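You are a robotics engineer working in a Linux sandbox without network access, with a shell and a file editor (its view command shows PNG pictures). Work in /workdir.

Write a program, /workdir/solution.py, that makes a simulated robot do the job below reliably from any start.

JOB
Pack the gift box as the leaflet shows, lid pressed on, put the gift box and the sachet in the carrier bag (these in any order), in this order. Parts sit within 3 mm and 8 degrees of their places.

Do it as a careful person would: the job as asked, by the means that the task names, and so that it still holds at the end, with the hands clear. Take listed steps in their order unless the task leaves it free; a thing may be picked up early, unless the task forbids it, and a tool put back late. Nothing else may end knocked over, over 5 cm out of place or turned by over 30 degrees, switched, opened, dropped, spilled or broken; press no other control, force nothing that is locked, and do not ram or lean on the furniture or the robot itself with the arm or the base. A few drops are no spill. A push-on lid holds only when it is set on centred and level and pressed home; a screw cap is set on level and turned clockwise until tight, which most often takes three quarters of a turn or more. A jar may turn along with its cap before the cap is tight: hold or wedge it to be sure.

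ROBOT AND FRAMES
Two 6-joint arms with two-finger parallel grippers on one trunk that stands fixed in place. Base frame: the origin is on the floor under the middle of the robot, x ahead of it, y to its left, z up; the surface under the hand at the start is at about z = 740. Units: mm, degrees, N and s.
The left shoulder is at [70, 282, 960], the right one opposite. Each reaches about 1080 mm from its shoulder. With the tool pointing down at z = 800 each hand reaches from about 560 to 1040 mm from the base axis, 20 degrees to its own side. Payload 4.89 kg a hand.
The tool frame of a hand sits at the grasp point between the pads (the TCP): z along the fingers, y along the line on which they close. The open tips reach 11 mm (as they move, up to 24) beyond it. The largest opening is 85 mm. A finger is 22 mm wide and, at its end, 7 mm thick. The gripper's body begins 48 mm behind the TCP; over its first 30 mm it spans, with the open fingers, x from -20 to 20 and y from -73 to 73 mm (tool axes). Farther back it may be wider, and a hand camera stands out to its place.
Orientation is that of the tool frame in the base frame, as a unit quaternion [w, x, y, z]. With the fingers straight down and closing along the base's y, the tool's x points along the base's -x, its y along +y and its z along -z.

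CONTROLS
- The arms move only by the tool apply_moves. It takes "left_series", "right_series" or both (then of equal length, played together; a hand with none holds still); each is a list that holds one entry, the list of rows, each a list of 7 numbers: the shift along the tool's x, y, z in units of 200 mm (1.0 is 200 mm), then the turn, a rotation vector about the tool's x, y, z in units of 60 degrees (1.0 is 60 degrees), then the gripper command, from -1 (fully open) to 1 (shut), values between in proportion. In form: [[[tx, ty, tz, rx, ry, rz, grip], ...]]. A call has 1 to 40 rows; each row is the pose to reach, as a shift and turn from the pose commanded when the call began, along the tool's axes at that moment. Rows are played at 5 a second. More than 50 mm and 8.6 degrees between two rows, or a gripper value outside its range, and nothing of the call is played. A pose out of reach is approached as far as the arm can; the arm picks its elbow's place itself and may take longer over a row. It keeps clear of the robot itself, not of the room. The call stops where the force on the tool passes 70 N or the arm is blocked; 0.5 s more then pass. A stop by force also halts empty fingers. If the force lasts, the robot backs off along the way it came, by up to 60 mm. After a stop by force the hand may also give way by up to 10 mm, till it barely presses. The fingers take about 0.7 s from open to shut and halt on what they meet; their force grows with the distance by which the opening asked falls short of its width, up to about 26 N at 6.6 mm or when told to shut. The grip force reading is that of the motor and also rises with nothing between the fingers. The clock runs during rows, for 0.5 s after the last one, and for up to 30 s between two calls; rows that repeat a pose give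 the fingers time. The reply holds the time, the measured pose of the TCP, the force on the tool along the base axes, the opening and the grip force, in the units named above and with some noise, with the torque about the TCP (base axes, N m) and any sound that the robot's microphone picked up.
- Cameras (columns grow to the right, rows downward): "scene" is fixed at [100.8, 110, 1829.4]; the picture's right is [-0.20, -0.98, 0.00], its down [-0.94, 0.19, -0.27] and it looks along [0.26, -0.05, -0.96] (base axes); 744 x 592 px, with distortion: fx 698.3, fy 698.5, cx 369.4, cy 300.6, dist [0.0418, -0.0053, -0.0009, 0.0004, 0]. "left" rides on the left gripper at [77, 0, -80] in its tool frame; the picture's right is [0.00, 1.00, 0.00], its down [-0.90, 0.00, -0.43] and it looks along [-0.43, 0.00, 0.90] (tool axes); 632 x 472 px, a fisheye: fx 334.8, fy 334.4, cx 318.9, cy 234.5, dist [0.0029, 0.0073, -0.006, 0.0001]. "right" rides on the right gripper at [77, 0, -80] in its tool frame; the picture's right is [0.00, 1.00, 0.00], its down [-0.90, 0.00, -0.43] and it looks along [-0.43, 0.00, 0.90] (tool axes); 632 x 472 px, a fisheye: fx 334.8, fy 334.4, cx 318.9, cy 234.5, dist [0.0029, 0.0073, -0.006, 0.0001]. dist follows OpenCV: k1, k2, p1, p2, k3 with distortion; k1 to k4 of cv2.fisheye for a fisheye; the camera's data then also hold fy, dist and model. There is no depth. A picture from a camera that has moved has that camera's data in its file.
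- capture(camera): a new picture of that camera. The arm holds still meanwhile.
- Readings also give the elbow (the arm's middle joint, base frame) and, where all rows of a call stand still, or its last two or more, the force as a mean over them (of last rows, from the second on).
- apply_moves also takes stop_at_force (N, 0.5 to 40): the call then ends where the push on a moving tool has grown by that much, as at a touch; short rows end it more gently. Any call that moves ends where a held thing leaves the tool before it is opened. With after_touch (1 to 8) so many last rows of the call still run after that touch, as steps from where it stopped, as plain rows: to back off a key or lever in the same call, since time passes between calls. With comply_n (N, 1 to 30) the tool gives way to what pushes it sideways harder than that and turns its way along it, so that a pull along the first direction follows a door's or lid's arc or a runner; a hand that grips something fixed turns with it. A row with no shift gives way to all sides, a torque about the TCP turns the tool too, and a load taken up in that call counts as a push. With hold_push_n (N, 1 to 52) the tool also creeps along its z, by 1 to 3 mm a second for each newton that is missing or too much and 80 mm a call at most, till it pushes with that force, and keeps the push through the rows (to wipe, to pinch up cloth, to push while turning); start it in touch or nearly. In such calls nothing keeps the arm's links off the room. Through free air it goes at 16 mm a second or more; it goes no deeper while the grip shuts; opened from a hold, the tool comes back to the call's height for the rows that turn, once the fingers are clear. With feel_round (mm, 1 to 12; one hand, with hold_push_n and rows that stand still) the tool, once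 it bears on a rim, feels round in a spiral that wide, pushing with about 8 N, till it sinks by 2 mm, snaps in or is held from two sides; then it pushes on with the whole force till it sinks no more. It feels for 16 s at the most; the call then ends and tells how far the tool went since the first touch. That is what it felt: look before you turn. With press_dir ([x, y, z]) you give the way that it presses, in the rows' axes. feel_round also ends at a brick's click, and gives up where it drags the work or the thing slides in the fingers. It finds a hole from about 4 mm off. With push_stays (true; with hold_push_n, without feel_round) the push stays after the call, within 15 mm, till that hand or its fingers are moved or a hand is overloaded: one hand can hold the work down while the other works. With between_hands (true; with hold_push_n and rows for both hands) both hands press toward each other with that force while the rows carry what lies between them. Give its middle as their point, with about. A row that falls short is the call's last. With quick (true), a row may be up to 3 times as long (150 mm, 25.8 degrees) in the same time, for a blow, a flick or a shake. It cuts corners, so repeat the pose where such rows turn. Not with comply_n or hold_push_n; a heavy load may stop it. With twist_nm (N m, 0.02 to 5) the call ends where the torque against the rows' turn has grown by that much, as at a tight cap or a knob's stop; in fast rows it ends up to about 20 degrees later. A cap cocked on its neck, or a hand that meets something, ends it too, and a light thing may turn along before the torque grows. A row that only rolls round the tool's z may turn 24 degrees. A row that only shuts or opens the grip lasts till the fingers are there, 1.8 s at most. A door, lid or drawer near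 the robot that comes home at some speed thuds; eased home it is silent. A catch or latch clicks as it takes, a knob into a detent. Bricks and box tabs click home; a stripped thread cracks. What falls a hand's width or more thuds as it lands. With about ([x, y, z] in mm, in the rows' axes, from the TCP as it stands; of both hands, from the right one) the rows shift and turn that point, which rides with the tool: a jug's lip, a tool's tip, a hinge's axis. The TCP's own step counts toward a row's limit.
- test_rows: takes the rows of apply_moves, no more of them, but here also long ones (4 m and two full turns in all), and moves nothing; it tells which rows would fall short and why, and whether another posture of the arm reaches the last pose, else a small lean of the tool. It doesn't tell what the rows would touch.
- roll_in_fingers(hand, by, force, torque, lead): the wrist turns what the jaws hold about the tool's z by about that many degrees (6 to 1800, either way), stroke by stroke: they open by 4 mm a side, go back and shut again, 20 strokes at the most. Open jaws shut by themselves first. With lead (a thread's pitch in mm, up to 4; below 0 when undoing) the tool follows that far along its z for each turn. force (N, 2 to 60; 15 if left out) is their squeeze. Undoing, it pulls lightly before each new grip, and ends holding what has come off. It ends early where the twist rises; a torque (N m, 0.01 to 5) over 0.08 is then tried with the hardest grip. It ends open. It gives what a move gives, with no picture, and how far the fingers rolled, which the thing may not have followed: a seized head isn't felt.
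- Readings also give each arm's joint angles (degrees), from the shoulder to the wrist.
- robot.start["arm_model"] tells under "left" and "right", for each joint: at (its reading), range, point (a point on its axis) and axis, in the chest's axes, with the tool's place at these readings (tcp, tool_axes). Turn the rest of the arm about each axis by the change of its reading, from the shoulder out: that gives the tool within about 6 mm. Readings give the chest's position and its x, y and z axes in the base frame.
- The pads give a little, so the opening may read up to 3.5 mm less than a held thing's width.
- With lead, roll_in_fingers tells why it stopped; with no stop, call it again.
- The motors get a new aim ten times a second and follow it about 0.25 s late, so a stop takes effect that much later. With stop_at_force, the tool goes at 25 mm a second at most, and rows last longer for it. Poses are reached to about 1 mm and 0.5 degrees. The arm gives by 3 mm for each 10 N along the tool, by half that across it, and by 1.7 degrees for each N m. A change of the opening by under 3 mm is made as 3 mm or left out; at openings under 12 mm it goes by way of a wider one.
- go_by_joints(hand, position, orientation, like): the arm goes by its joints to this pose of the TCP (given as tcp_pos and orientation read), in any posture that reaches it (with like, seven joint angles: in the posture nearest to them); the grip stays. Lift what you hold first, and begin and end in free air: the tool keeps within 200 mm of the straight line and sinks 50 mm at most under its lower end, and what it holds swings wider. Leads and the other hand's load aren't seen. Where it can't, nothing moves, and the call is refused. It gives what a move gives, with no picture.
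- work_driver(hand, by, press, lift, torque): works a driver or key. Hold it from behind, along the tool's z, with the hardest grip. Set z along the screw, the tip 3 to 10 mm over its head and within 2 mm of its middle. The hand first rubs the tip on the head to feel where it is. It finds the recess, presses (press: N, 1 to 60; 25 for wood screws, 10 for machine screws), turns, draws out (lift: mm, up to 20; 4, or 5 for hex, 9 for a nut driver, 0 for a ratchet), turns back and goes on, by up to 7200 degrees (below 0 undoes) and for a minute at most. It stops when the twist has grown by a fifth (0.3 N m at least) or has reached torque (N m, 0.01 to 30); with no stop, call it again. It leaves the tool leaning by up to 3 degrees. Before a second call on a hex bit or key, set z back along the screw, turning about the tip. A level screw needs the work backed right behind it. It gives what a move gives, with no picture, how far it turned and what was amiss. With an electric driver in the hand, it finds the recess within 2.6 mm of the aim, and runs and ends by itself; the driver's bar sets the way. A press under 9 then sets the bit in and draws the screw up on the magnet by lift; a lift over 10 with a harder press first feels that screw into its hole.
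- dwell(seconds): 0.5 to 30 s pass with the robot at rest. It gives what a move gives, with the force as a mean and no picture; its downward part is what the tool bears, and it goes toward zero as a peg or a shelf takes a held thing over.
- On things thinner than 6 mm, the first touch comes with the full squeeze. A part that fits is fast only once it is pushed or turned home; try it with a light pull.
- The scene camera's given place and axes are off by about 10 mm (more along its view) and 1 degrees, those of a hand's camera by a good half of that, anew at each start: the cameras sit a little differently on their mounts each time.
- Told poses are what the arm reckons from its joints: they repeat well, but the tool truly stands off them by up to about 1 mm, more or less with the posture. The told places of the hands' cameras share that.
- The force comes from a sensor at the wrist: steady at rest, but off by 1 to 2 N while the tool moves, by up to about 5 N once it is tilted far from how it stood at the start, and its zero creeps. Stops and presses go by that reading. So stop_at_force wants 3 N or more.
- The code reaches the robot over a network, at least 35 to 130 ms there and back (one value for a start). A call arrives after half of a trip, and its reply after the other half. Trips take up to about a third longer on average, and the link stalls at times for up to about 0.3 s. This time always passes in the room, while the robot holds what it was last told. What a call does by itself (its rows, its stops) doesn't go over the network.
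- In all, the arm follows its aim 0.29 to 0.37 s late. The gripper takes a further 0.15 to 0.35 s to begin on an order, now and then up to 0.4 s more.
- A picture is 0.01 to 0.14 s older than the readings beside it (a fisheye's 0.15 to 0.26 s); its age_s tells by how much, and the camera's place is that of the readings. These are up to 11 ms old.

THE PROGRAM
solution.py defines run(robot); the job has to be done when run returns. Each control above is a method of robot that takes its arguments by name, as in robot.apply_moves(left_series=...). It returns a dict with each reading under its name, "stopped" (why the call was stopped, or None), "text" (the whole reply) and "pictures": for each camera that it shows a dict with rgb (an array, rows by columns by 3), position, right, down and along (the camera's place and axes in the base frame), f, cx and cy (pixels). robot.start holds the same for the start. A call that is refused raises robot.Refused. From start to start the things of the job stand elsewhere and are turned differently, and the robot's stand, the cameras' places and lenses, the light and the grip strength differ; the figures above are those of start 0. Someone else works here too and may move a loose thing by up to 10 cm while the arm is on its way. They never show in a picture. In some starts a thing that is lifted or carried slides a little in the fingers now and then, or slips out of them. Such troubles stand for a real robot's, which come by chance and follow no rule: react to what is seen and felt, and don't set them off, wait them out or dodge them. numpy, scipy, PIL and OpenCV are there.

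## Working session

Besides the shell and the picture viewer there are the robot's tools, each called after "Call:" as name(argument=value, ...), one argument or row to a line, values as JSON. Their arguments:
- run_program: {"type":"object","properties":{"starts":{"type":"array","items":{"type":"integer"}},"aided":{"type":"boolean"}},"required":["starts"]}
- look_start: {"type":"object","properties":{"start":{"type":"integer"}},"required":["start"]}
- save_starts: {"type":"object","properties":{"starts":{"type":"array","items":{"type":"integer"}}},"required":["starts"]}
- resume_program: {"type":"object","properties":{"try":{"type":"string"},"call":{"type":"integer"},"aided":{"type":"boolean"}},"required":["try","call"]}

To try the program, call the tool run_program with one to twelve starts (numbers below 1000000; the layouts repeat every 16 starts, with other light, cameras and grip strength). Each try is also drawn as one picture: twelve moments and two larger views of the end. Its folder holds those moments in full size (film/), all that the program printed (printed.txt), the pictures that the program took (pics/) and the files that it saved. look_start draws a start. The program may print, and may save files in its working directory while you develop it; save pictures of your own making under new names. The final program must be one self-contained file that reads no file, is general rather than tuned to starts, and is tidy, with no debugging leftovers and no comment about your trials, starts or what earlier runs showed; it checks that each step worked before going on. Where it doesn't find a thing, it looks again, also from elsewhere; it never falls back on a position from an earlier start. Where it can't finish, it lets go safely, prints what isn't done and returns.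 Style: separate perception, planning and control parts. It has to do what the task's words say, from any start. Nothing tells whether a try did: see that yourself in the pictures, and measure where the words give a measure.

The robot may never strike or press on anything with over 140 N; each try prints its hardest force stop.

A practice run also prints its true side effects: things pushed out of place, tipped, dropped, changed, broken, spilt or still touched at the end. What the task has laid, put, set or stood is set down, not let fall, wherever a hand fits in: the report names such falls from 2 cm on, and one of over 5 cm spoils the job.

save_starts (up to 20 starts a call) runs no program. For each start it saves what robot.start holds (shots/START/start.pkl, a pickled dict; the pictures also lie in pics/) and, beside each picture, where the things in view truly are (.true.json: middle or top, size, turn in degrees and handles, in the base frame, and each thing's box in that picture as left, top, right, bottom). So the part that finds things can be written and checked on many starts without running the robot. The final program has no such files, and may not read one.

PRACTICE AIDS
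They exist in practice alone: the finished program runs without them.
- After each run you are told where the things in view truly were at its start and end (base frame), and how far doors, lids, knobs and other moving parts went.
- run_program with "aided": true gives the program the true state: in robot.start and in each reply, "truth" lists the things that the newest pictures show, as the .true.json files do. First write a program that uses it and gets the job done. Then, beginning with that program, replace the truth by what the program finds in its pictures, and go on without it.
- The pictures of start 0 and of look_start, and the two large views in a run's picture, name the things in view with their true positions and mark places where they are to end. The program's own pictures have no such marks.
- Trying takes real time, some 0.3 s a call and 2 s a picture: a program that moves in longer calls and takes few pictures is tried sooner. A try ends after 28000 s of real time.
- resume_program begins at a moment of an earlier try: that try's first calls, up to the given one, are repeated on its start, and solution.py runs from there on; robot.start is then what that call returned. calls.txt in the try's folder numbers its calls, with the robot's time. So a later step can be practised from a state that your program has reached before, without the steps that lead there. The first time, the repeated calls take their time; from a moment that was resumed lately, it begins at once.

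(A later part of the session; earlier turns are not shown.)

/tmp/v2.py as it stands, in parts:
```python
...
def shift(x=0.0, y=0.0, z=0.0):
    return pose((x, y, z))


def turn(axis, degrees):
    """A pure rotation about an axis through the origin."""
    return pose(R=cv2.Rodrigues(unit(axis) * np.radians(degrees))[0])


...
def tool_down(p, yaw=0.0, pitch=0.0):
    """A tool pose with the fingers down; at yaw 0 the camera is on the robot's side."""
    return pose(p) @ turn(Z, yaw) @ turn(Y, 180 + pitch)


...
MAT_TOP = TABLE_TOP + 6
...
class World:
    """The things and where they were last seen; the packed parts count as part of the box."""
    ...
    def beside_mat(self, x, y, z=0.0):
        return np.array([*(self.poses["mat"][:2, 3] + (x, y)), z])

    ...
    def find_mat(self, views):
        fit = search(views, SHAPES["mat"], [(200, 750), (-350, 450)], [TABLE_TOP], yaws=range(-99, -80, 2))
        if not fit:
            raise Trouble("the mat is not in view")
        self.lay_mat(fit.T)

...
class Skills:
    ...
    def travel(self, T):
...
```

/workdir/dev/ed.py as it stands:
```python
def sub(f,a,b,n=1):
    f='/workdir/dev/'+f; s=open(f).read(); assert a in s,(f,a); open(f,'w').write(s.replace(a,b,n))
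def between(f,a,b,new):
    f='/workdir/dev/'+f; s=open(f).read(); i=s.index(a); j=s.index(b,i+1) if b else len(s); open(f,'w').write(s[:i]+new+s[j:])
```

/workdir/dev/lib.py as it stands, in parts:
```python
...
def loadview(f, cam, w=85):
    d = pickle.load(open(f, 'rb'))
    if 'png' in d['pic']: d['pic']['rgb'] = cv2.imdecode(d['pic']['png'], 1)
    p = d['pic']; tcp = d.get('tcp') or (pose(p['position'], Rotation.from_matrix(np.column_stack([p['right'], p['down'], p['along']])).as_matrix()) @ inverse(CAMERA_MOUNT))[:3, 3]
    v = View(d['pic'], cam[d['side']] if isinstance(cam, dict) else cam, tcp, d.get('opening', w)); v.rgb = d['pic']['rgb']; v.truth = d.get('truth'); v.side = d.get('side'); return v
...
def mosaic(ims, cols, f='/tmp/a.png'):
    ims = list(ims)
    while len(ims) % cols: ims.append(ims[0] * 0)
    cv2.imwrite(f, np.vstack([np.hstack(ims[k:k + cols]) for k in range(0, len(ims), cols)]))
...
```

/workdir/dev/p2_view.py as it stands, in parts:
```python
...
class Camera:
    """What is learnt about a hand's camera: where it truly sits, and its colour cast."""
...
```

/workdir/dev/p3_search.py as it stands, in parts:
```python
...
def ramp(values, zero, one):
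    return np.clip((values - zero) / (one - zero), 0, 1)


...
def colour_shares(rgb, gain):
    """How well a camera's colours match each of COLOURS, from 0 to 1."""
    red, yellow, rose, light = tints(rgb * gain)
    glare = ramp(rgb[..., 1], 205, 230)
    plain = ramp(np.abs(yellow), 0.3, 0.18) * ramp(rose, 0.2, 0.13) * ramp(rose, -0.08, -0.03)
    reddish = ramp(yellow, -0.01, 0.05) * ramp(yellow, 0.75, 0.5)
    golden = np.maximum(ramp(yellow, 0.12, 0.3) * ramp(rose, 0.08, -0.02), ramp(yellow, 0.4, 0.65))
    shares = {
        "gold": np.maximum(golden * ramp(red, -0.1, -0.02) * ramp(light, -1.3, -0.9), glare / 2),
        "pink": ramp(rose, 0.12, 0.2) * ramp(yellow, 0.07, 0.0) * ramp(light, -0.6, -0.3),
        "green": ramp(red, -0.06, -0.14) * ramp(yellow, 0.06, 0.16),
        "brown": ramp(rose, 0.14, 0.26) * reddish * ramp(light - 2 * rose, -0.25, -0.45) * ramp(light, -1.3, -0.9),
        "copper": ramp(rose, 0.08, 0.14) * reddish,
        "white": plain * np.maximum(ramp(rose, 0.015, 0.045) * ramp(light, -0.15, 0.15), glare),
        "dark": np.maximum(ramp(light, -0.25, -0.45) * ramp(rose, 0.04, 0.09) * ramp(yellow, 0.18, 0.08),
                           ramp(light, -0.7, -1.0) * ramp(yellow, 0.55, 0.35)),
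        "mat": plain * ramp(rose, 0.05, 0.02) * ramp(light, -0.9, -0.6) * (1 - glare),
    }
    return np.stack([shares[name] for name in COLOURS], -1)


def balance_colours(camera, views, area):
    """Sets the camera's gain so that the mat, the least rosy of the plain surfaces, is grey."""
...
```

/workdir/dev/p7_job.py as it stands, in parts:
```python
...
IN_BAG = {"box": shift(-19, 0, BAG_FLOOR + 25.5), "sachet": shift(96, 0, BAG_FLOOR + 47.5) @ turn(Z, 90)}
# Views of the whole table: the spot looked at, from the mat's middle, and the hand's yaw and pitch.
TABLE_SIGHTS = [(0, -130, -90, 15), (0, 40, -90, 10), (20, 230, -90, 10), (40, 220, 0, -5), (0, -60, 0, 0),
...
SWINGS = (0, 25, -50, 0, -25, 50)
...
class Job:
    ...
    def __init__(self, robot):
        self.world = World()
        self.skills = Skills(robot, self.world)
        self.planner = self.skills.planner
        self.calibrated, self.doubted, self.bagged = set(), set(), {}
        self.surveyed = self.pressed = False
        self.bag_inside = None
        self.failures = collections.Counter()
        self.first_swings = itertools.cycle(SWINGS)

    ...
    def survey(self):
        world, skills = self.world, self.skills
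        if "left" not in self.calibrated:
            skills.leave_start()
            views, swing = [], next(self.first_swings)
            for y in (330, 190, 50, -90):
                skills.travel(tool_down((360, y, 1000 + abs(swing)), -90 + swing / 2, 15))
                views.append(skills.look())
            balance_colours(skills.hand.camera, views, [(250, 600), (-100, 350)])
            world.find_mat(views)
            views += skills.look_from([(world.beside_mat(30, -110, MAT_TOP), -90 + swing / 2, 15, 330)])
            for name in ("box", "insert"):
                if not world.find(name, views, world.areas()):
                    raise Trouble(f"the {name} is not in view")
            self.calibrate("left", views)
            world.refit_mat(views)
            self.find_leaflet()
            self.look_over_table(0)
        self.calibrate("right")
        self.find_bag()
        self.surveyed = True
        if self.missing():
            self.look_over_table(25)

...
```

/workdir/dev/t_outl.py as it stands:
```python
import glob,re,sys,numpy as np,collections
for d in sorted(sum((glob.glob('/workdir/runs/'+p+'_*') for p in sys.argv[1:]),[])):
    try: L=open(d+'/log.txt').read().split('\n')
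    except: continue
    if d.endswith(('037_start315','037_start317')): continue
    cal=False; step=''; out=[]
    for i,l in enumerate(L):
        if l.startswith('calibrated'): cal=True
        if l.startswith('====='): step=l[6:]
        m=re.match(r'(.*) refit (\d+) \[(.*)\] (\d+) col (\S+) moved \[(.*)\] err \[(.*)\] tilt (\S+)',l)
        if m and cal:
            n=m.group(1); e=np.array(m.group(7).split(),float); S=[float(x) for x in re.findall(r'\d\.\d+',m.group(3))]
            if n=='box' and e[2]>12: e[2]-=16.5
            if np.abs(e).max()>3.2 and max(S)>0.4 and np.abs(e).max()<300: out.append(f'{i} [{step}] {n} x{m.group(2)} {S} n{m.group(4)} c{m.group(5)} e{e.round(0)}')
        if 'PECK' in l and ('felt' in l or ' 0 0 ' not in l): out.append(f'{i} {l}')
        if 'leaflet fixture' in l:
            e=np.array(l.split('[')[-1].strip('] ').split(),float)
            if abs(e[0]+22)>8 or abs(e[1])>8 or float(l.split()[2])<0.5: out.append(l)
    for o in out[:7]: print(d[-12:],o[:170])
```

Call:
run_program(
  starts=[334,335,336,337,338,339,341,342,343,344,345,346],
  aided=true,
)

```text
start 334: the program ran to its end; ended at 708 s after 399 calls; force stops 0; side effects: none; picture: runs/042_start334/film.png
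truly, at the start (base frame, mm): gift box middle [591.0, -43.0, 755.0], turned -88.0 degrees; black box insert middle [511.0, -45.0, 758.0], turned -88.0 degrees; mini face cream pot middle [477.0, 194.0, 766.0], turned -74.0 degrees; mini clay mask pot middle [439.0, 72.0, 766.0], turned -83.0 degrees; mini night cream pot middle [620.0, 118.0, 766.0], turned -6.0 degrees; pink guest soap middle [357.0, 112.0, 748.0], turned 125.0 degrees; small thank-you tag middle [502.0, 99.0, 766.0], turned -88.0 degrees; gold box lid middle [402.0, -93.0, 767.0], turned -76.0 degrees; carrier bag middle [531.0, -372.0, 802.0]; sachet middle [559.0, 289.0, 794.0], turned 156.0 degrees; lip balm leaflet middle [739.0, 25.0, 1480.0], turned -90.0 degrees
truly, at the end (base frame, mm): gift box middle [533.0, -391.0, 749.0], turned -89.0 degrees; black box insert middle [533.0, -390.0, 756.0], turned -89.0 degrees; mini face cream pot middle [532.0, -324.0, 764.0], turned -75.0 degrees; mini clay mask pot middle [532.0, -367.0, 764.0], turned -72.0 degrees; mini night cream pot middle [533.0, -409.0, 764.0], turned 1.0 degrees; pink guest soap middle [534.0, -444.0, 764.0], turned 91.0 degrees; small thank-you tag middle [533.0, -467.0, 764.0], turned -179.0 degrees; gold box lid middle [533.0, -391.0, 770.0], turned -89.0 degrees; carrier bag middle [532.0, -372.0, 802.0]; sachet middle [530.0, -275.0, 788.0], turned -179.0 degrees; red tape gun middle [540.0, 677.0, 769.0], turned 10.0 degrees
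truly, parts that move: white carton right bottom flap turns from 90 (shut) to 0 (open) degrees: -0 at the start, -0 to -0 on the way, -0 at the end; white carton back bottom flap turns from 90 (shut) to 0 (open) degrees: 0 at the start, 0 to 0 on the way, 0 at the end
The job is done.

start 335: the program ran to its end; ended at 848 s after 498 calls; force stops 0; side effects: none; picture: runs/042_start335/film.png
truly, at the start (base frame, mm): gift box middle [541.0, 68.0, 755.0], turned -90.0 degrees; black box insert middle [461.0, 68.0, 758.0], turned -90.0 degrees; mini face cream pot middle [526.0, 220.0, 766.0], turned 112.0 degrees; mini clay mask pot middle [554.0, 428.0, 764.0], turned 28.0 degrees; mini night cream pot middle [325.0, 304.0, 764.0], turned 101.0 degrees; pink guest soap middle [473.0, 373.0, 766.0], turned -167.0 degrees; small thank-you tag middle [456.0, 213.0, 766.0], turned -90.0 degrees; gold box lid middle [378.0, 68.0, 767.0], turned -90.0 degrees; carrier bag middle [481.0, -272.0, 802.0]; sachet middle [564.0, 298.0, 794.0], turned -100.0 degrees; lip balm leaflet middle [689.0, 125.0, 1480.0], turned -90.0 degrees
truly, at the end (base frame, mm): gold box lid middle [482.0, -292.0, 770.0], turned -90.0 degrees; carrier bag middle [483.0, -272.0, 802.0]; sachet middle [484.0, -177.0, 788.0], turned 180.0 degrees; red tape gun middle [490.0, 777.0, 769.0], turned 10.0 degrees
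Trying to pack the soap: what the hand held has slipped out.
Trying to put the sachet into the bag: what the hand held has slipped out.
The job is done.

start 336: the program ran to its end; ended at 812 s after 425 calls; force stops 0; side effects: none; picture: runs/042_start336/film.png
truly, at the start (base frame, mm): gift box middle [488.0, 34.0, 755.0], turned -88.0 degrees; black box insert middle [408.0, 32.0, 758.0], turned -88.0 degrees; mini face cream pot middle [375.0, 288.0, 766.0], turned 140.0 degrees; mini clay mask pot middle [403.0, 352.0, 766.0], turned -93.0 degrees; mini night cream pot middle [313.0, 206.0, 766.0], turned 148.0 degrees; pink guest soap middle [529.0, 174.0, 766.0], turned -165.0 degrees; small thank-you tag middle [398.0, 176.0, 766.0], turned -88.0 degrees; gold box lid middle [297.0, -2.0, 767.0], turned -78.0 degrees; carrier bag middle [431.0, -322.0, 802.0]; sachet middle [616.0, 324.0, 752.0], turned -113.0 degrees; lip balm leaflet middle [639.0, 75.0, 1480.0], turned -90.0 degrees
truly, at the end (base frame, mm): gold box lid middle [433.0, -341.0, 771.0], turned -89.0 degrees; carrier bag middle [436.0, -322.0, 802.0]; sachet middle [435.0, -226.0, 788.0], turned -179.0 degrees; red tape gun middle [440.0, 727.0, 769.0], turned 10.0 degrees
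truly, parts that move: white carton right bottom flap turns from 90 (shut) to 0 (open) degrees: -0 at the start, -0 to -0 on the way, -0 at the end
The job is done.

start 337: the program ran to its end; ended at 949 s after 526 calls; force stops 0; side effects: none; picture: runs/042_start337/film.png
truly, at the start (base frame, mm): gift box middle [532.0, 3.0, 755.0], turned -89.0 degrees; black box insert middle [461.0, -62.0, 758.0], turned 90.0 degrees; mini face cream pot middle [367.0, 268.0, 766.0], turned 140.0 degrees; mini clay mask pot middle [325.0, 169.0, 766.0], turned 8.0 degrees; mini night cream pot middle [554.0, 165.0, 766.0], turned 36.0 degrees; pink guest soap middle [391.0, 84.0, 766.0], turned -153.0 degrees; small thank-you tag middle [445.0, 146.0, 766.0], turned -89.0 degrees; gold box lid middle [349.0, -65.0, 767.0], turned 82.0 degrees; carrier bag middle [481.0, -372.0, 802.0]; sachet middle [657.0, 295.0, 752.0], turned -105.0 degrees; lip balm leaflet middle [689.0, 25.0, 1480.0], turned -90.0 degrees; travel set leaflet middle [794.0, 25.0, 1480.0], turned -90.0 degrees
truly, at the end (base frame, mm): gold box lid middle [482.0, -390.0, 771.0], turned 90.0 degrees; carrier bag middle [483.0, -372.0, 802.0]; sachet middle [483.0, -278.0, 788.0], turned -179.0 degrees; red tape gun middle [490.0, 677.0, 769.0], turned 10.0 degrees
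truly, parts that move: white carton right bottom flap turns from 90 (shut) to 0 (open) degrees: -0 at the start, -0 to -0 on the way, -0 at the end; white carton back bottom flap turns from 90 (shut) to 0 (open) degrees: 0 at the start, 0 to 0 on the way, 0 at the end; white carton right wall turns from 90 (shut) to 0 (open) degrees: 2 at the start, 2 to 2 on the way, 2 at the end
Trying to put the sachet into the bag: what the hand held has slipped out.
Trying to put the sachet into the bag: what the hand held has slipped out.
The job is done.

start 338: the program ran to its end; ended at 745 s after 418 calls; force stops 0; side effects: none; picture: runs/042_start338/film.png
truly, at the start (base frame, mm): gift box middle [613.0, -43.0, 755.0], turned -96.0 degrees; black box insert middle [511.0, 18.0, 758.0], turned -90.0 degrees; mini face cream pot middle [588.0, 379.0, 764.0], turned -148.0 degrees; mini clay mask pot middle [368.0, 152.0, 763.0], turned 99.0 degrees; mini night cream pot middle [438.0, 256.0, 766.0], turned 146.0 degrees; pink guest soap middle [387.0, 279.0, 766.0], turned -155.0 degrees; small thank-you tag middle [506.0, 163.0, 766.0], turned -90.0 degrees; gold box lid middle [428.0, 18.0, 767.0], turned -90.0 degrees; carrier bag middle [531.0, -322.0, 802.0]; sachet middle [620.0, 245.0, 794.0], turned 61.0 degrees
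truly, at the end (base frame, mm): gift box middle [533.0, -341.0, 749.0], turned -90.0 degrees; black box insert middle [533.0, -340.0, 756.0], turned -90.0 degrees; mini face cream pot middle [532.0, -274.0, 764.0], turned -112.0 degrees; mini clay mask pot middle [533.0, -316.0, 764.0], turned 112.0 degrees; gold box lid middle [533.0, -341.0, 770.0], turned -90.0 degrees; carrier bag middle [534.0, -323.0, 802.0]; sachet middle [535.0, -227.0, 788.0], turned 0.0 degrees; red tape gun middle [540.0, 727.0, 769.0], turned 10.0 degrees
Trying to pack the insert: the insert is not where it was.
The job is done.

start 339: the program ran to its end; ended at 778 s after 420 calls; force stops 0; side effects: none; picture: runs/042_start339/film.png
truly, at the start (base frame, mm): gift box middle [601.0, -104.0, 755.0], turned 83.0 degrees; black box insert middle [504.0, -123.0, 758.0], turned -92.0 degrees; mini face cream pot middle [388.0, 38.0, 766.0], turned 48.0 degrees; mini clay mask pot middle [530.0, 159.0, 766.0], turned 30.0 degrees; mini night cream pot middle [443.0, 99.0, 766.0], turned -102.0 degrees; pink guest soap middle [599.0, 65.0, 766.0], turned 64.0 degrees; small thank-you tag middle [503.0, 22.0, 766.0], turned -92.0 degrees; gold box lid middle [382.0, -151.0, 767.0], turned -102.0 degrees; carrier bag middle [531.0, -472.0, 802.0]; sachet middle [614.0, 175.0, 794.0], turned -86.0 degrees
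truly, at the end (base frame, mm): gift box middle [532.0, -491.0, 749.0], turned 90.0 degrees; black box insert middle [532.0, -490.0, 756.0], turned -90.0 degrees; mini face cream pot middle [532.0, -424.0, 764.0], turned 66.0 degrees; mini clay mask pot middle [532.0, -466.0, 764.0], turned 56.0 degrees; mini night cream pot middle [531.0, -508.0, 764.0], turned -89.0 degrees; pink guest soap middle [532.0, -544.0, 764.0], turned 90.0 degrees; small thank-you tag middle [531.0, -567.0, 764.0], turned 180.0 degrees; gold box lid middle [532.0, -491.0, 771.0], turned -90.0 degrees; carrier bag middle [532.0, -473.0, 802.0]; sachet middle [533.0, -377.0, 788.0], turned -180.0 degrees; red tape gun middle [540.0, 577.0, 769.0], turned 10.0 degrees
truly, parts that move: white carton right bottom flap turns from 90 (shut) to 0 (open) degrees: -0 at the start, -0 to -0 on the way, -0 at the end; white carton back bottom flap turns from 90 (shut) to 0 (open) degrees: 0 at the start, 0 to 0 on the way, 0 at the end; white carton right wall turns from 90 (shut) to 0 (open) degrees: 2 at the start, 2 to 2 on the way, 2 at the end; white carton back wall turns from 90 (shut) to 0 (open) degrees: 178 at the start, 178 to 178 on the way, 178 at the end
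Trying to find the things: the mat is not in view.
Trying to find the things: the mat is not in view.
Trying to find the things: the mat is not in view.
The job is done.

start 341: the program ran to its end; ended at 780 s after 419 calls; force stops 0; side effects: none; picture: runs/042_start341/film.png
truly, at the start (base frame, mm): gift box middle [497.0, 5.0, 755.0], turned 81.0 degrees; black box insert middle [388.0, -39.0, 758.0], turned -93.0 degrees; mini face cream pot middle [334.0, 337.0, 760.0], turned -135.0 degrees; mini clay mask pot middle [518.0, 175.0, 766.0], turned 166.0 degrees; mini night cream pot middle [284.0, 253.0, 766.0], turned -40.0 degrees; pink guest soap middle [536.0, 300.0, 766.0], turned -108.0 degrees; small thank-you tag middle [390.0, 106.0, 766.0], turned -93.0 degrees; gold box lid middle [286.0, -127.0, 767.0], turned -95.0 degrees; carrier bag middle [431.0, -372.0, 802.0]; sachet middle [424.0, 297.0, 794.0], turned 152.0 degrees; lip balm leaflet middle [639.0, 25.0, 1480.0], turned -90.0 degrees
truly, at the end (base frame, mm): gift box middle [432.0, -391.0, 749.0], turned 90.0 degrees; black box insert middle [432.0, -391.0, 756.0], turned -90.0 degrees; mini face cream pot middle [431.0, -325.0, 764.0], turned 116.0 degrees; mini clay mask pot middle [432.0, -367.0, 764.0], turned 174.0 degrees; mini night cream pot middle [432.0, -409.0, 764.0], turned -65.0 degrees; pink guest soap middle [432.0, -444.0, 764.0], turned -89.0 degrees; small thank-you tag middle [432.0, -468.0, 764.0], turned -180.0 degrees; gold box lid middle [432.0, -391.0, 771.0], turned -90.0 degrees; carrier bag middle [434.0, -372.0, 802.0]; sachet middle [435.0, -277.0, 788.0], turned 179.0 degrees; red tape gun middle [440.0, 677.0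, 769.0], turned 10.0 degrees
truly, parts that move: white carton right bottom flap turns from 90 (shut) to 0 (open) degrees: -0 at the start, -0 to -0 on the way, -0 at the end; white carton back bottom flap turns from 90 (shut) to 0 (open) degrees: 0 at the start, 0 to 0 on the way, 0 at the end; white carton right wall turns from 90 (shut) to 0 (open) degrees: 2 at the start, 2 to 2 on the way, 2 at the end; white carton back wall turns from 90 (shut) to 0 (open) degrees: 178 at the start, 178 to 178 on the way, 178 at the end
The job is done.

start 342: the program ran to its end; ended at 929 s after 505 calls; force stops 0; side effects: none; picture: runs/042_start342/film.png
truly, at the start (base frame, mm): gift box middle [535.0, 2.0, 755.0], turned -92.0 degrees; black box insert middle [455.0, 5.0, 758.0], turned -92.0 degrees; mini face cream pot middle [325.0, 274.0, 763.0], turned 98.0 degrees; mini clay mask pot middle [340.0, 153.0, 766.0], turned -61.0 degrees; mini night cream pot middle [520.0, 154.0, 766.0], turned -68.0 degrees; pink guest soap middle [397.0, 135.0, 766.0], turned 41.0 degrees; small thank-you tag middle [455.0, 150.0, 766.0], turned -92.0 degrees; gold box lid middle [372.0, 8.0, 767.0], turned -92.0 degrees; carrier bag middle [481.0, -322.0, 802.0]; sachet middle [518.0, 340.0, 794.0], turned -119.0 degrees; lip balm leaflet middle [689.0, 75.0, 1480.0], turned -90.0 degrees
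truly, at the end (base frame, mm): gift box middle [483.0, -342.0, 749.0], turned -89.0 degrees; gold box lid middle [482.0, -341.0, 771.0], turned -89.0 degrees; carrier bag middle [484.0, -322.0, 802.0]; sachet middle [485.0, -228.0, 788.0], turned 0.0 degrees; red tape gun middle [490.0, 727.0, 769.0], turned 10.0 degrees
truly, parts that move: white carton right bottom flap turns from 90 (shut) to 0 (open) degrees: -0 at the start, -0 to -0 on the way, -0 at the end
Trying to pack the tag: what the hand held has slipped out.
Trying to put the sachet into the bag: what the hand held has slipped out.
The job is done.

start 343: the program ran to its end; ended at 764 s after 411 calls; force stops 0; side effects: none; picture: runs/042_start343/film.png
truly, at the start (base frame, mm): gift box middle [533.0, 9.0, 755.0], turned 95.0 degrees; black box insert middle [465.0, -40.0, 758.0], turned -88.0 degrees; mini face cream pot middle [457.0, 286.0, 766.0], turned -119.0 degrees; mini clay mask pot middle [316.0, 257.0, 763.0], turned -148.0 degrees; mini night cream pot middle [385.0, 323.0, 763.0], turned 9.0 degrees; pink guest soap middle [350.0, 193.0, 766.0], turned -149.0 degrees; small thank-you tag middle [455.0, 104.0, 766.0], turned -88.0 degrees; gold box lid middle [365.0, -76.0, 767.0], turned 110.0 degrees; carrier bag middle [481.0, -372.0, 802.0]; sachet middle [574.0, 310.0, 794.0], turned -175.0 degrees; lip balm leaflet middle [689.0, 25.0, 1480.0], turned -90.0 degrees
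truly, at the end (base frame, mm): gold box lid middle [482.0, -391.0, 770.0], turned 90.0 degrees; carrier bag middle [483.0, -372.0, 802.0]; sachet middle [484.0, -277.0, 788.0], turned 0.0 degrees; red tape gun middle [490.0, 677.0, 769.0], turned 10.0 degrees
truly, parts that move: white carton right bottom flap turns from 90 (shut) to 0 (open) degrees: -0 at the start, -0 to -0 on the way, -0 at the end; white carton back bottom flap turns from 90 (shut) to 0 (open) degrees: 0 at the start, 0 to 0 on the way, 0 at the end; white carton right wall turns from 90 (shut) to 0 (open) degrees: 2 at the start, 2 to 2 on the way, 2 at the end
The job is done.

start 344: the program ran to its end; ended at 1016 s after 534 calls; force stops 0; side effects: none; picture: runs/042_start344/film.png
truly, at the start (base frame, mm): gift box middle [547.0, 95.0, 755.0], turned 94.0 degrees; black box insert middle [464.0, 61.0, 758.0], turned 90.0 degrees; mini face cream pot middle [399.0, 307.0, 766.0], turned 40.0 degrees; mini clay mask pot middle [311.0, 336.0, 764.0], turned -170.0 degrees; mini night cream pot middle [551.0, 413.0, 763.0], turned -132.0 degrees; pink guest soap middle [580.0, 334.0, 766.0], turned -168.0 degrees; small thank-you tag middle [448.0, 189.0, 766.0], turned -88.0 degrees; gold box lid middle [374.0, 41.0, 767.0], turned -88.0 degrees; carrier bag middle [481.0, -272.0, 802.0]; sachet middle [578.0, 273.0, 794.0], turned -177.0 degrees
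truly, at the end (base frame, mm): gift box middle [482.0, -291.0, 749.0], turned 90.0 degrees; gold box lid middle [483.0, -291.0, 771.0], turned -90.0 degrees; carrier bag middle [483.0, -271.0, 802.0]; sachet middle [483.0, -176.0, 788.0], turned -180.0 degrees; red tape gun middle [490.0, 777.0, 769.0], turned 10.0 degrees
Trying to pack the face cream: what the hand held has slipped out.
Trying to pack the lid: the lid is not made out in the hand.
The job is done.

start 345: the program ran to its end; ended at 802 s after 425 calls; force stops 0; side effects: none; picture: runs/042_start345/film.png
truly, at the start (base frame, mm): gift box middle [400.0, 122.0, 755.0], turned -178.0 degrees; black box insert middle [357.0, -16.0, 758.0], turned -95.0 degrees; mini face cream pot middle [389.0, 284.0, 766.0], turned -162.0 degrees; mini clay mask pot middle [259.0, 146.0, 766.0], turned 116.0 degrees; mini night cream pot middle [512.0, 357.0, 760.0], turned -75.0 degrees; pink guest soap middle [201.0, 301.0, 748.0], turned 85.0 degrees; small thank-you tag middle [350.0, 208.0, 766.0], turned -91.0 degrees; gold box lid middle [248.0, -1.0, 767.0], turned -91.0 degrees; carrier bag middle [381.0, -272.0, 802.0]; sachet middle [414.0, 383.0, 794.0], turned -33.0 degrees; lip balm leaflet middle [589.0, 125.0, 1480.0], turned -90.0 degrees; gift box leaflet middle [619.0, 67.0, 873.0], turned -90.0 degrees
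truly, at the end (base frame, mm): gift box middle [383.0, -291.0, 749.0], turned 91.0 degrees; gold box lid middle [383.0, -291.0, 770.0], turned -89.0 degrees; carrier bag middle [385.0, -273.0, 802.0]; sachet middle [385.0, -178.0, 788.0], turned 0.0 degrees; red tape gun middle [390.0, 777.0, 769.0], turned 10.0 degrees
The job is done.

start 346: the program ran to its end; ended at 798 s after 427 calls; force stops 0; side effects: none; picture: runs/042_start346/film.png
truly, at the start (base frame, mm): gift box middle [571.0, -15.0, 755.0], turned -90.0 degrees; black box insert middle [450.0, 19.0, 758.0], turned 95.0 degrees; mini face cream pot middle [535.0, 150.0, 766.0], turned 97.0 degrees; mini clay mask pot middle [633.0, 228.0, 757.0], turned -93.0 degrees; mini night cream pot middle [528.0, 377.0, 763.0], turned -163.0 degrees; pink guest soap middle [488.0, 275.0, 766.0], turned 168.0 degrees; small thank-you tag middle [455.0, 156.0, 766.0], turned -91.0 degrees; gold box lid middle [374.0, 13.0, 767.0], turned -91.0 degrees; carrier bag middle [481.0, -322.0, 802.0]; sachet middle [365.0, 388.0, 787.0], turned 178.0 degrees; lip balm leaflet middle [689.0, 75.0, 1480.0], turned -90.0 degrees; travel set leaflet middle [794.0, 75.0, 1480.0], turned -90.0 degrees
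truly, at the end (base frame, mm): gold box lid middle [483.0, -341.0, 770.0], turned -90.0 degrees; carrier bag middle [486.0, -322.0, 802.0]; sachet middle [486.0, -228.0, 788.0], turned 0.0 degrees; red tape gun middle [490.0, 727.0, 769.0], turned 10.0 degrees
truly, parts that move: white carton right bottom flap turns from 90 (shut) to 0 (open) degrees: -0 at the start, -0 to -0 on the way, -0 at the end
The job is done.
```

```bash
cd /workdir; grep -h "bag change" runs/042_*/log.txt | tr '\n' ';'; echo; grep -c "HOOKED\|CRASH" runs/042_*/log.txt | tr '\n' ' '; echo; grep -h "BAG short" runs/042_*/log.txt | tr '\n' ';'; echo; for s in 335 337 342 344; do echo "== $s"; grep -B9 "TROUBLE" runs/042_start$s/log.txt | grep -v "capture\|newest\|refit" | cut -c1-210; done
```

```text
bag change 0.221 seen 0.88;bag change 0.041 seen 0.88;bag change 0.271 seen 0.94;bag change 0.036 seen 0.94;bag change 0.215 seen 0.85;bag change 0.045 seen 0.84;bag change 0.191 seen 0.83;bag change 0.024 seen 0.84;bag change 0.246 seen 0.89;bag change 0.063 seen 0.89;bag change 0.226 seen 0.88;bag change 0.043 seen 0.90;bag change 0.195 seen 0.84;bag change 0.046 seen 0.84;bag change 0.215 seen 0.87;bag change 0.069 seen 0.89;bag change 0.152 seen 0.78;bag change 0.088 seen 0.78;bag change 0.223 seen 0.85;bag change 0.035 seen 0.83;bag change 0.286 seen 0.92;bag change 0.053 seen 0.92;bag change 0.205 seen 0.86;bag change 0.062 seen 0.85;
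runs/042_start334/log.txt:0 runs/042_start335/log.txt:0 runs/042_start336/log.txt:0 runs/042_start337/log.txt:0 runs/042_start338/log.txt:0 runs/042_start339/log.txt:0 runs/042_start341/log.txt:0 runs/042_start342/log.txt:0 runs/042_start343/log.txt:0 runs/042_start344/log.txt:0 runs/042_start345/log.txt:0 runs/042_start346/log.txt:0 
box BAG short -0.8;sachet BAG short 2.8;box BAG short -0.5;sachet BAG short 5.1;box BAG short 0.1;sachet BAG short -0.1;box BAG short 0.6;sachet BAG short -0.3;box BAG short -0.3;sachet BAG short 0.4;box BAG short 0.5;sachet BAG short -0.5;box BAG short 0.4;sachet BAG short -0.5;box BAG short 0.8;sachet BAG short -0.2;box BAG short -0.3;sachet BAG short -0.5;box BAG short 0.6;sachet BAG short -0.5;box BAG short -0.6;sachet BAG short 0.3;box BAG short -0.7;sachet BAG short -0.1;
== 335
#223 t372.6 left {'stop_at_force': 6} [471.1, 372.6, 796.0] F [0.6, 0.0, 0.5] M [-0.01, 0.06, 0.0] w 50.0 0.0  
#224 t374.1 left  [471.1, 372.6, 796.1] F [-0.1, -0.1, 0.5] w 32.1 10.0  
TRUTH soap [473.0, 373.0, 766.0] -> [474.0, 373.0, 791.0] 0
#225 t375.8 left  [472.0, 372.4, 821.4] F [-0.4, -0.4, 0.3] w 32.1 10.0  
soap lifted, error [-0.41  0.    0.05 -0.   -0.04  0.  ]
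TRUTH soap [474.0, 373.0, 791.0] -> [480.0, 346.0, 766.0] 0
#227 t378.1 left  [484.6, 303.8, 868.2] F [0.5, -0.9, 1.2] w 26.7 0.0 stopped in row 9 (left hand): the held thing left the tool; the commanded pose is now the measured one ['stopped in row 9 (left hand): the h
#228 t379.2 left  [484.5, 303.9, 867.9] F [-0.4, -0.1, 0.5] w 23.5 0.1  
#229 t380.3 left  [484.5, 303.9, 868.0] F [-0.5, 0.2, 0.7] w 20.8 0.0  
TROUBLE what the hand held has slipped out w229.pkl 
--
sachet around 0.62 136 (0.5771538086076943, 0.6107895477196273)
#420 t714.5 right {'stop_at_force': 6} [564.2, 297.2, 848.2] F [0.3, 0.6, 0.3] M [-0.11, 0.04, -0.01] w 34.0 0.1  
#421 t716.2 right  [564.1, 297.2, 848.2] F [0.2, 0.7, 0.2] w 2.4 15.7  
#422 t717.9 right  [564.4, 297.3, 873.4] F [0.1, 0.7, -1.0] w 2.4 15.4  
sachet lifted, error [-0.31 -0.   -0.31 -0.   -0.16 -0.  ]
#424 t721.8 right  [424.2, 24.2, 942.2] F [0.1, 0.6, 0.0] w 0.0 17.4 stopped in row 15 (right hand): the held thing left the tool; the commanded pose is now the measured one ['stopped in row 15 (right hand): th
TROUBLE what the hand held has slipped out w424.pkl 
== 337
#353 t623.6 left {'stop_at_force': 6} [633.7, 301.0, 766.5] F [-0.1, 0.6, 0.2] M [-0.08, -0.03, 0.06] w 85.1 0.1  
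#354 t625.7 left  [634.3, 300.7, 767.9] F [-0.9, -0.1, 3.0] w 68.0 6.2  
TRUTH sachet [657.0, 295.0, 752.0] -> [657.0, 295.0, 776.0] 99
#355 t627.4 left  [634.0, 301.2, 791.2] F [0.0, 0.6, -1.3] w 68.0 5.1  
sachet lifted, error [ 0.29  0.    1.81  0.    0.16 -0.  ]
TRUTH sachet [657.0, 295.0, 776.0] -> [426.0, -67.0, 759.0] 99
#357 t632.7 left  [395.8, -56.0, 838.2] F [-0.2, 0.2, 0.3] w 65.6 0.0 stopped in row 25 (left hand): the held thing left the tool; the commanded pose is now the measured one ['stopped in row 25 (left hand): the
#358 t634.4 left  [395.6, -56.3, 838.1] F [0.2, 0.8, -0.2] w 62.5 0.0  
#359 t636.1 left  [395.6, -56.2, 838.1] F [0.0, 1.0, 0.0] w 59.6 0.0  
TROUBLE what the hand held has slipped out w359.pkl 
--
#414 t738.9 left {'stop_at_force': 6} [412.8, -56.0, 768.2] F [-3.7, 2.1, 1.3] M [-0.24, -0.47, -0.05] w 85.1 0.0  
#415 t741.1 left  [413.2, -55.8, 768.7] F [-2.8, 1.0, 4.6] w 68.0 6.0  
TRUTH sachet [425.0, -65.0, 759.0] -> [425.0, -65.0, 782.0] 99
#416 t742.8 left  [413.2, -55.7, 792.5] F [-2.7, 2.1, 0.4] w 68.0 4.9  
sachet lifted, error [-0.1   0.    0.49 -0.    0.05  0.  ]
TRUTH sachet [425.0, -65.0, 782.0] -> [439.0, -54.0, 759.0] 99
#418 t744.8 left  [412.7, -55.7, 837.7] F [-3.3, 1.9, 0.9] w 65.6 0.0 stopped in row 6 (left hand): the held thing left the tool; the commanded pose is now the measured one ['stopped in row 6 (left hand): the h
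#419 t746.4 left  [412.6, -55.5, 837.9] F [-3.3, 2.1, 1.1] w 62.5 0.0  
#420 t748.1 left  [412.6, -55.5, 837.9] F [-3.3, 1.9, 1.3] w 59.2 0.1  
TROUBLE what the hand held has slipped out w420.pkl 
== 342
#249 t445.8 right  [454.6, 150.0, 832.3] F [0.5, -0.1, 0.1] w 16.1 0.2  
#251 t448.8 right {'stop_at_force': 6} [454.7, 150.1, 803.0] F [-0.1, 0.4, 0.4] M [-0.05, 0.01, 0.01] w 16.1 0.1  
#252 t450.4 right  [454.7, 150.1, 803.1] F [-0.1, 0.3, 0.4] w 2.0 28.7  
#253 t452.0 right  [454.7, 149.8, 827.9] F [0.1, 0.7, -0.6] w 0.0 27.1 stopped in row 5 (right hand): the held thing left the tool; the commanded pose is now the measured one ['stopped in row 5 (right hand): th
TROUBLE what the hand held has slipped out w253.pkl 
--
#420 t767.4 left {'stop_at_force': 6} [517.5, 340.3, 848.8] F [0.4, -0.5, 0.0] M [0.07, 0.05, 0.0] w 34.1 0.1  
#421 t769.2 left  [517.5, 340.2, 848.7] F [0.4, -0.1, 0.2] w 2.4 29.4  
#422 t771.0 left  [517.7, 340.0, 874.1] F [0.6, -0.1, -1.5] w 2.4 28.4  
sachet lifted, error [ 0.05 -0.    0.27 -0.   -0.06 -0.  ]
#424 t778.0 left  [443.8, 83.6, 929.6] F [0.3, 0.0, -1.5] w 2.4 29.3  
#425 t780.0 left  [420.3, 9.5, 939.8] F [0.4, 0.0, -0.5] w 0.0 28.2 stopped in row 7 (left hand): the held thing left the tool; the commanded pose is now the measured one ['heard: thud', 'stopped in row 7 (left
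TROUBLE what the hand held has slipped out w425.pkl 
== 344
#124 t221.0 left {'stop_at_force': 6} [399.5, 308.0, 796.0] F [0.7, -0.4, -0.1] M [0.06, 0.08, 0.0] w 52.4 0.0  
#125 t222.5 left  [399.4, 308.0, 796.1] F [0.7, -0.6, 0.0] w 33.1 19.4  
TRUTH face cream [399.0, 308.0, 766.0] -> [400.0, 308.0, 791.0] 0
#126 t224.2 left  [399.6, 307.9, 820.5] F [0.1, -0.5, -0.6] w 33.1 20.0  
face cream lifted, error [-0.28 -0.    0.33 -0.    0.06  0.  ]
TRUTH face cream [400.0, 308.0, 791.0] -> [411.0, 316.0, 766.0] 0
#128 t226.1 left  [406.7, 293.8, 866.8] F [0.2, -0.6, 0.1] w 29.2 0.1 stopped in row 6 (left hand): the held thing left the tool; the commanded pose is now the measured one ['stopped in row 6 (left hand): the h
#129 t227.2 left  [406.8, 293.7, 866.6] F [0.4, -0.8, 0.3] w 26.4 0.1  
#130 t228.9 left  [406.8, 293.8, 866.6] F [0.5, -0.5, 0.2] w 23.2 0.1  
TROUBLE what the hand held has slipped out w130.pkl 
--
lid around 0.43 140 (0.67821530051888, 0.6366507922282265)
#343 t592.7 left {'stop_at_force': 6} [374.7, 52.2, 787.7] F [0.2, 0.0, 0.5] M [0.03, 0.01, 0.0] w 73.6 0.1  
#344 t594.5 left  [374.7, 52.2, 787.9] F [0.3, -0.2, 1.2] w 57.6 6.5  
TRUTH lid [375.0, 41.0, 767.0] -> [375.0, 41.0, 791.0] 0
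#345 t596.2 left  [374.4, 51.4, 812.2] F [0.4, -0.8, -0.2] w 57.6 7.0  
lid lifted, error [ 0.   -0.    0.04  0.    0.16 -0.  ]
#347 t598.4 left  [471.6, 100.7, 868.2] F [0.2, -1.1, -0.5] w 57.6 6.4  
lid in hand [-0.15  0.39  0.51  0.26  0.37  0.17] s 0.39 98
TROUBLE the lid is not made out in the hand w348.pkl 
```

```bash
cd /workdir && sed -n 1,90p runs/042_start339/log.txt | grep -v "^#.* t[0-9]" | cut -c1-200 | tr '\n' ';'; python3 - <<'E'
exec(open('/workdir/dev/lib.py').read())
d='/workdir/runs/042_start339'
cam=Camera()
N=[int(x.split()[0][1:]) for x in open(d+'/log.txt') if ' capture left' in x][:16]
V=[loadview(d+'/v%03d.pkl'%n,cam) for n in N]
mosaic([cv2.resize(v.rgb[...,::-1],None,fx=0.7,fy=0.7) for v in V[:4]+V[12:16]],4)
E
```

```text
===== find the things 0 ;#5 capture left;#8 capture left;#11 capture left;#14 capture left;proposals 0;TROUBLE the mat is not in view w014.pkl ;===== find the things 1 recover;===== find the things 1 ;#20 capture left;#23 capture left;#26 capture left;#29 capture left;proposals 0;TROUBLE the mat is not in view w029.pkl ;===== find the things 2 recover;===== find the things 2 ;#35 capture left;#38 capture left;#41 capture left;#44 capture left;proposals 2;TROUBLE the mat is not in view w044.pkl ;===== find the things 3 recover;===== find the things 3 ;#50 capture left;#53 capture left;#56 capture left;#59 capture left;proposals 4;#62 capture left;proposals 13;box refit 5 [np.float64(0.86), np.float64(0.82)] 383 col 1.01 moved [ 0.26  0.25 -0.76] err [1.9 3.5 0.1] tilt 0.0;proposals 10;insert refit 5 [np.float64(0.92), np.float64(0.91)] 677 col 0.96 moved [-0.09 -0.21 -0.89] err [0.5 4.4 0.2] tilt 0.0;#66 capture left;#69 capture left;#72 capture left;#75 capture left;#78 capture left;calibration starts 1 support 0.90;  again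 [-0.03  0.28 -0.18  0.05 -0.    0.05] support 0.90;  again [-0.02  0.14 -0.13  0.02 -0.    0.03] support 0.90;calibrated left [-0.8   0.94  1.96 -0.57  0.15 -0.29] [0.] [0.89 0.86 0.91] [array([0.4, 0. , 0.7]), array([1.2, 0. , 0.9])];mat fixture 0.51 [512.1  -32.76 743.57] -91.62355047982493 [ 1.1  0.2 -7.4];#81 capture left;#84 capture left;leaflet fixture 0.61 [ 747.03 -186.85  872.92] -89.30742361402984 [-19.    1.2  -0.1];#87 capture left;#90 capture left;#93 capture left;
```

View /tmp/a.png

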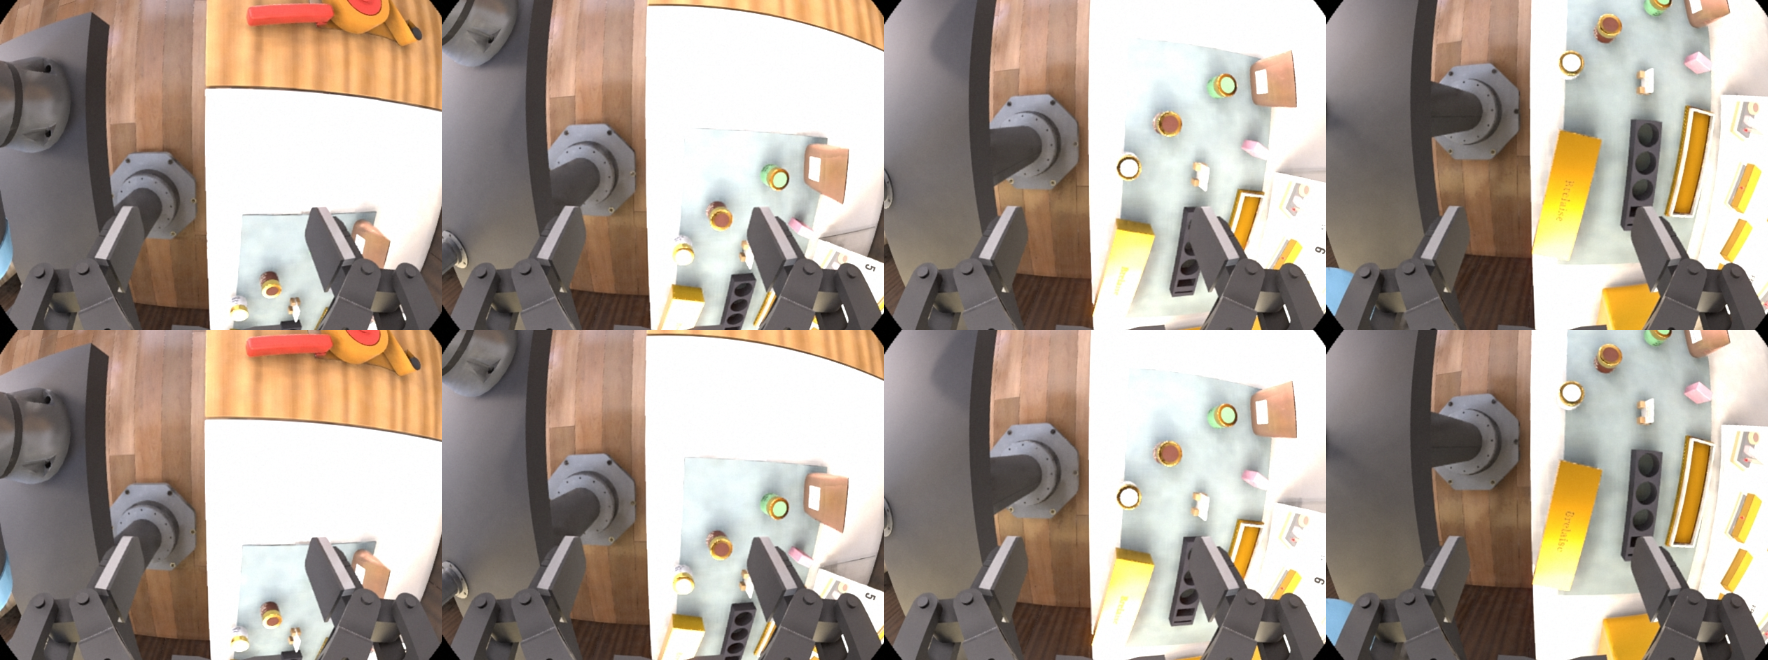

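```bash
cd /workdir && mkdir -p dev/bak9 && cp dev/p*.py dev/bak9/ && python3 - <<'E'
exec(open('/workdir/dev/ed.py').read())
sub('p3_search.py','''ramp(light, -0.9, -0.6) * (1 - glare),''','''ramp(light, -0.9, -0.6) * ramp(rgb.max(axis=-1), 250, 235),''')
sub('p7_job.py','''# Views of the whole table:''','''# The first sweep over the table, try after try: the hand's height, its yaw, and how far it leans to look ahead.
SWEEPS = [(1000, -90, 0), (1000, -90, 20), (1025, -78, 10), (1050, -115, 20), (1025, -102, 0), (1050, -65, 15)]
# Views of the whole table:''')
sub('p7_job.py','self.first_swings = itertools.cycle(SWINGS)','self.sweeps = itertools.cycle(SWEEPS)')
sub('p7_job.py','''            views, swing = [], next(self.first_swings)
            for y in (330, 190, 50, -90):
                skills.travel(tool_down((360, y, 1000 + abs(swing)), -90 + swing / 2, 15))
''','''            views, (height, yaw, lean) = [], next(self.sweeps)
            for y in (330, 190, 50, -90):
                skills.travel(shift(360, y, height) @ turn(Y, -lean) @ tool_down((0, 0, 0), yaw, 15))
''')
sub('p7_job.py','''(world.beside_mat(30, -110, MAT_TOP), -90 + swing / 2, 15, 330)''','''(world.beside_mat(30, -110, MAT_TOP), yaw, 15, 330)''')
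E
cat > dev/t_mat2.py <<'E'
exec(open('/workdir/dev/lib.py').read())
def sets(d):
    out=[]
    for blk in open(d+'/log.txt').read().split('===== find the things')[1:]:
        N=[int(x.split()[0][1:]) for x in blk.split('\n') if ' capture left' in x][:4]
        if len(N)==4 and 'recover' not in blk.split('\n')[0]: out.append(N)
        if 'calibrated left' in blk and 'None' not in blk: break
    return out
part,parts=int(sys.argv[1]),int(sys.argv[2])
ds=[d for d in sorted(glob.glob('/workdir/runs/0[234][0-9]_*'))[::-1] if os.path.exists(d+'/v005.pkl') and os.path.exists(d+'/log.txt')]
seen=set(); k=0
for d in ds:
    s=d.split('start')[1]
    if s in seen: continue
    seen.add(s); k+=1
    if k%parts!=part: continue
    for N in sets(d):
        cam=Camera(); V=[loadview(d+'/v%03d.pkl'%n,cam) for n in N]
        tr=[t for v in V for t in v.truth or [] if t['name']=='gift kit board']
        if not tr: continue
        w=World(); balance_colours(cam,V,[(250, 600), (-100, 350)])
        try:
            w.find_mat(V); e=(w.poses['mat'][:3,3]-tr[0]['centre'])[:2]; r=('ok  ' if np.abs(e).max()<40 else 'OFF ')+str(e.round())
        except Trouble: r='BAD'
        print(r,d[-12:],N[0],cam.gain,flush=True)
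E
grep -n "def tool_down" -A6 dev/p5_plan.py; for k in 0 1; do OMP_NUM_THREADS=1 timeout 560 python3 dev/t_mat2.py $k 2 > /tmp/m2_$k.txt 2>&1 & done; wait; cat /tmp/m2_*.txt | cut -c1-3 | sort | uniq -c; grep -v "^ok" /tmp/m2_*.txt; grep 339 /tmp/m2_*.txt
```

```text
    168 ok 
/tmp/m2_1.txt:ok  [1. 4.] 042_start339 5 [0.73 0.7  0.72]
/tmp/m2_1.txt:ok  [-0.  5.] 042_start339 20 [0.71 0.68 0.7 ]
/tmp/m2_1.txt:ok  [3. 4.] 042_start339 35 [0.73 0.7  0.72]
/tmp/m2_1.txt:ok  [1. 5.] 042_start339 50 [0.76 0.73 0.74]
```

```bash
cd /workdir && cat dev/xbuild.sh; ls dev/x_*; python3 dev/t_first.py '042*' 0 1; python3 dev/t_outl.py 042 2>&1 | tail -30 | cut -c1-220
```

```text
#!/bin/sh
cd /workdir && cat dev/p[0-7]_*.py dev/x_$1.py dev/dbg.py > solution.py && python -c "import ast;ast.parse(open('solution.py').read())"
dev/x_drag.py
dev/x_drop.py
dev/x_flat.py
dev/x_hook.py
dev/x_seam.py
dev/x_wiggle.py
ok   [-1. -5.] [-2. -6. -7.] [-1. -6. -7.] 042_start346 8
ok   [6. 0.] [ 5. -1. -3.] [ 4. -0. -4.] 042_start345 9
ok   [-0.  2.] [3. 2. 0.] [ 1. -0.  0.] 042_start344 7
ok   [-1. 10.] [-2. 10. -0.] [-2. 10. -0.] 042_start343 7
ok   [-2.  3.] [-5.  0. -0.] [-3.  2. -8.] 042_start342 7
ok   [ 1. -5.] [ 1. -6. -4.] [-0. -5. -0.] 042_start341 8
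ok   [1. 4.] [-1.  3.  5.] [1. 3. 0.] 042_start339 7
ok   [ 8. -1.] [ 8. -4.  5.] [11. -2.  0.] 042_start338 6
ok   [-2.  3.] [ 2. -0.  0.] [-0.  0.  0.] 042_start337 7
ok   [ 4. -0.] [4. 0. 0.] [ 4. -1.  0.] 042_start336 8
ok   [4. 3.] [5. 3. 0.] [4. 3. 0.] 042_start335 8
ok   [-3.  2.] [-6.  2. -0.] [-5.  2. -0.] 042_start334 7
042_start338 107 [pack the insert 0 ] insert x3 [0.64, 0.64] n1129 c0.87 e[ 1. 75. -0.]
042_start339 416 lid PECK felt round [-0.09 -0.67 -0.19]
042_start341 321 [pack the soap 0 ] soap x1 [0.8, 0.72, 0.75] n122 c1.01 e[-3.  0. -6.]
042_start341 432 lid PECK felt round [0.09 1.3  0.33]
042_start344 542 lid PECK felt round [ 0.37 -0.44  7.08]
042_start344 559 lid PECK felt round [ 0.27 -1.26  6.84]
042_start344 574 lid PECK -1.1 0 short 5.3
042_start344 576 lid PECK felt round [ 0.57 -1.12  3.64]
```

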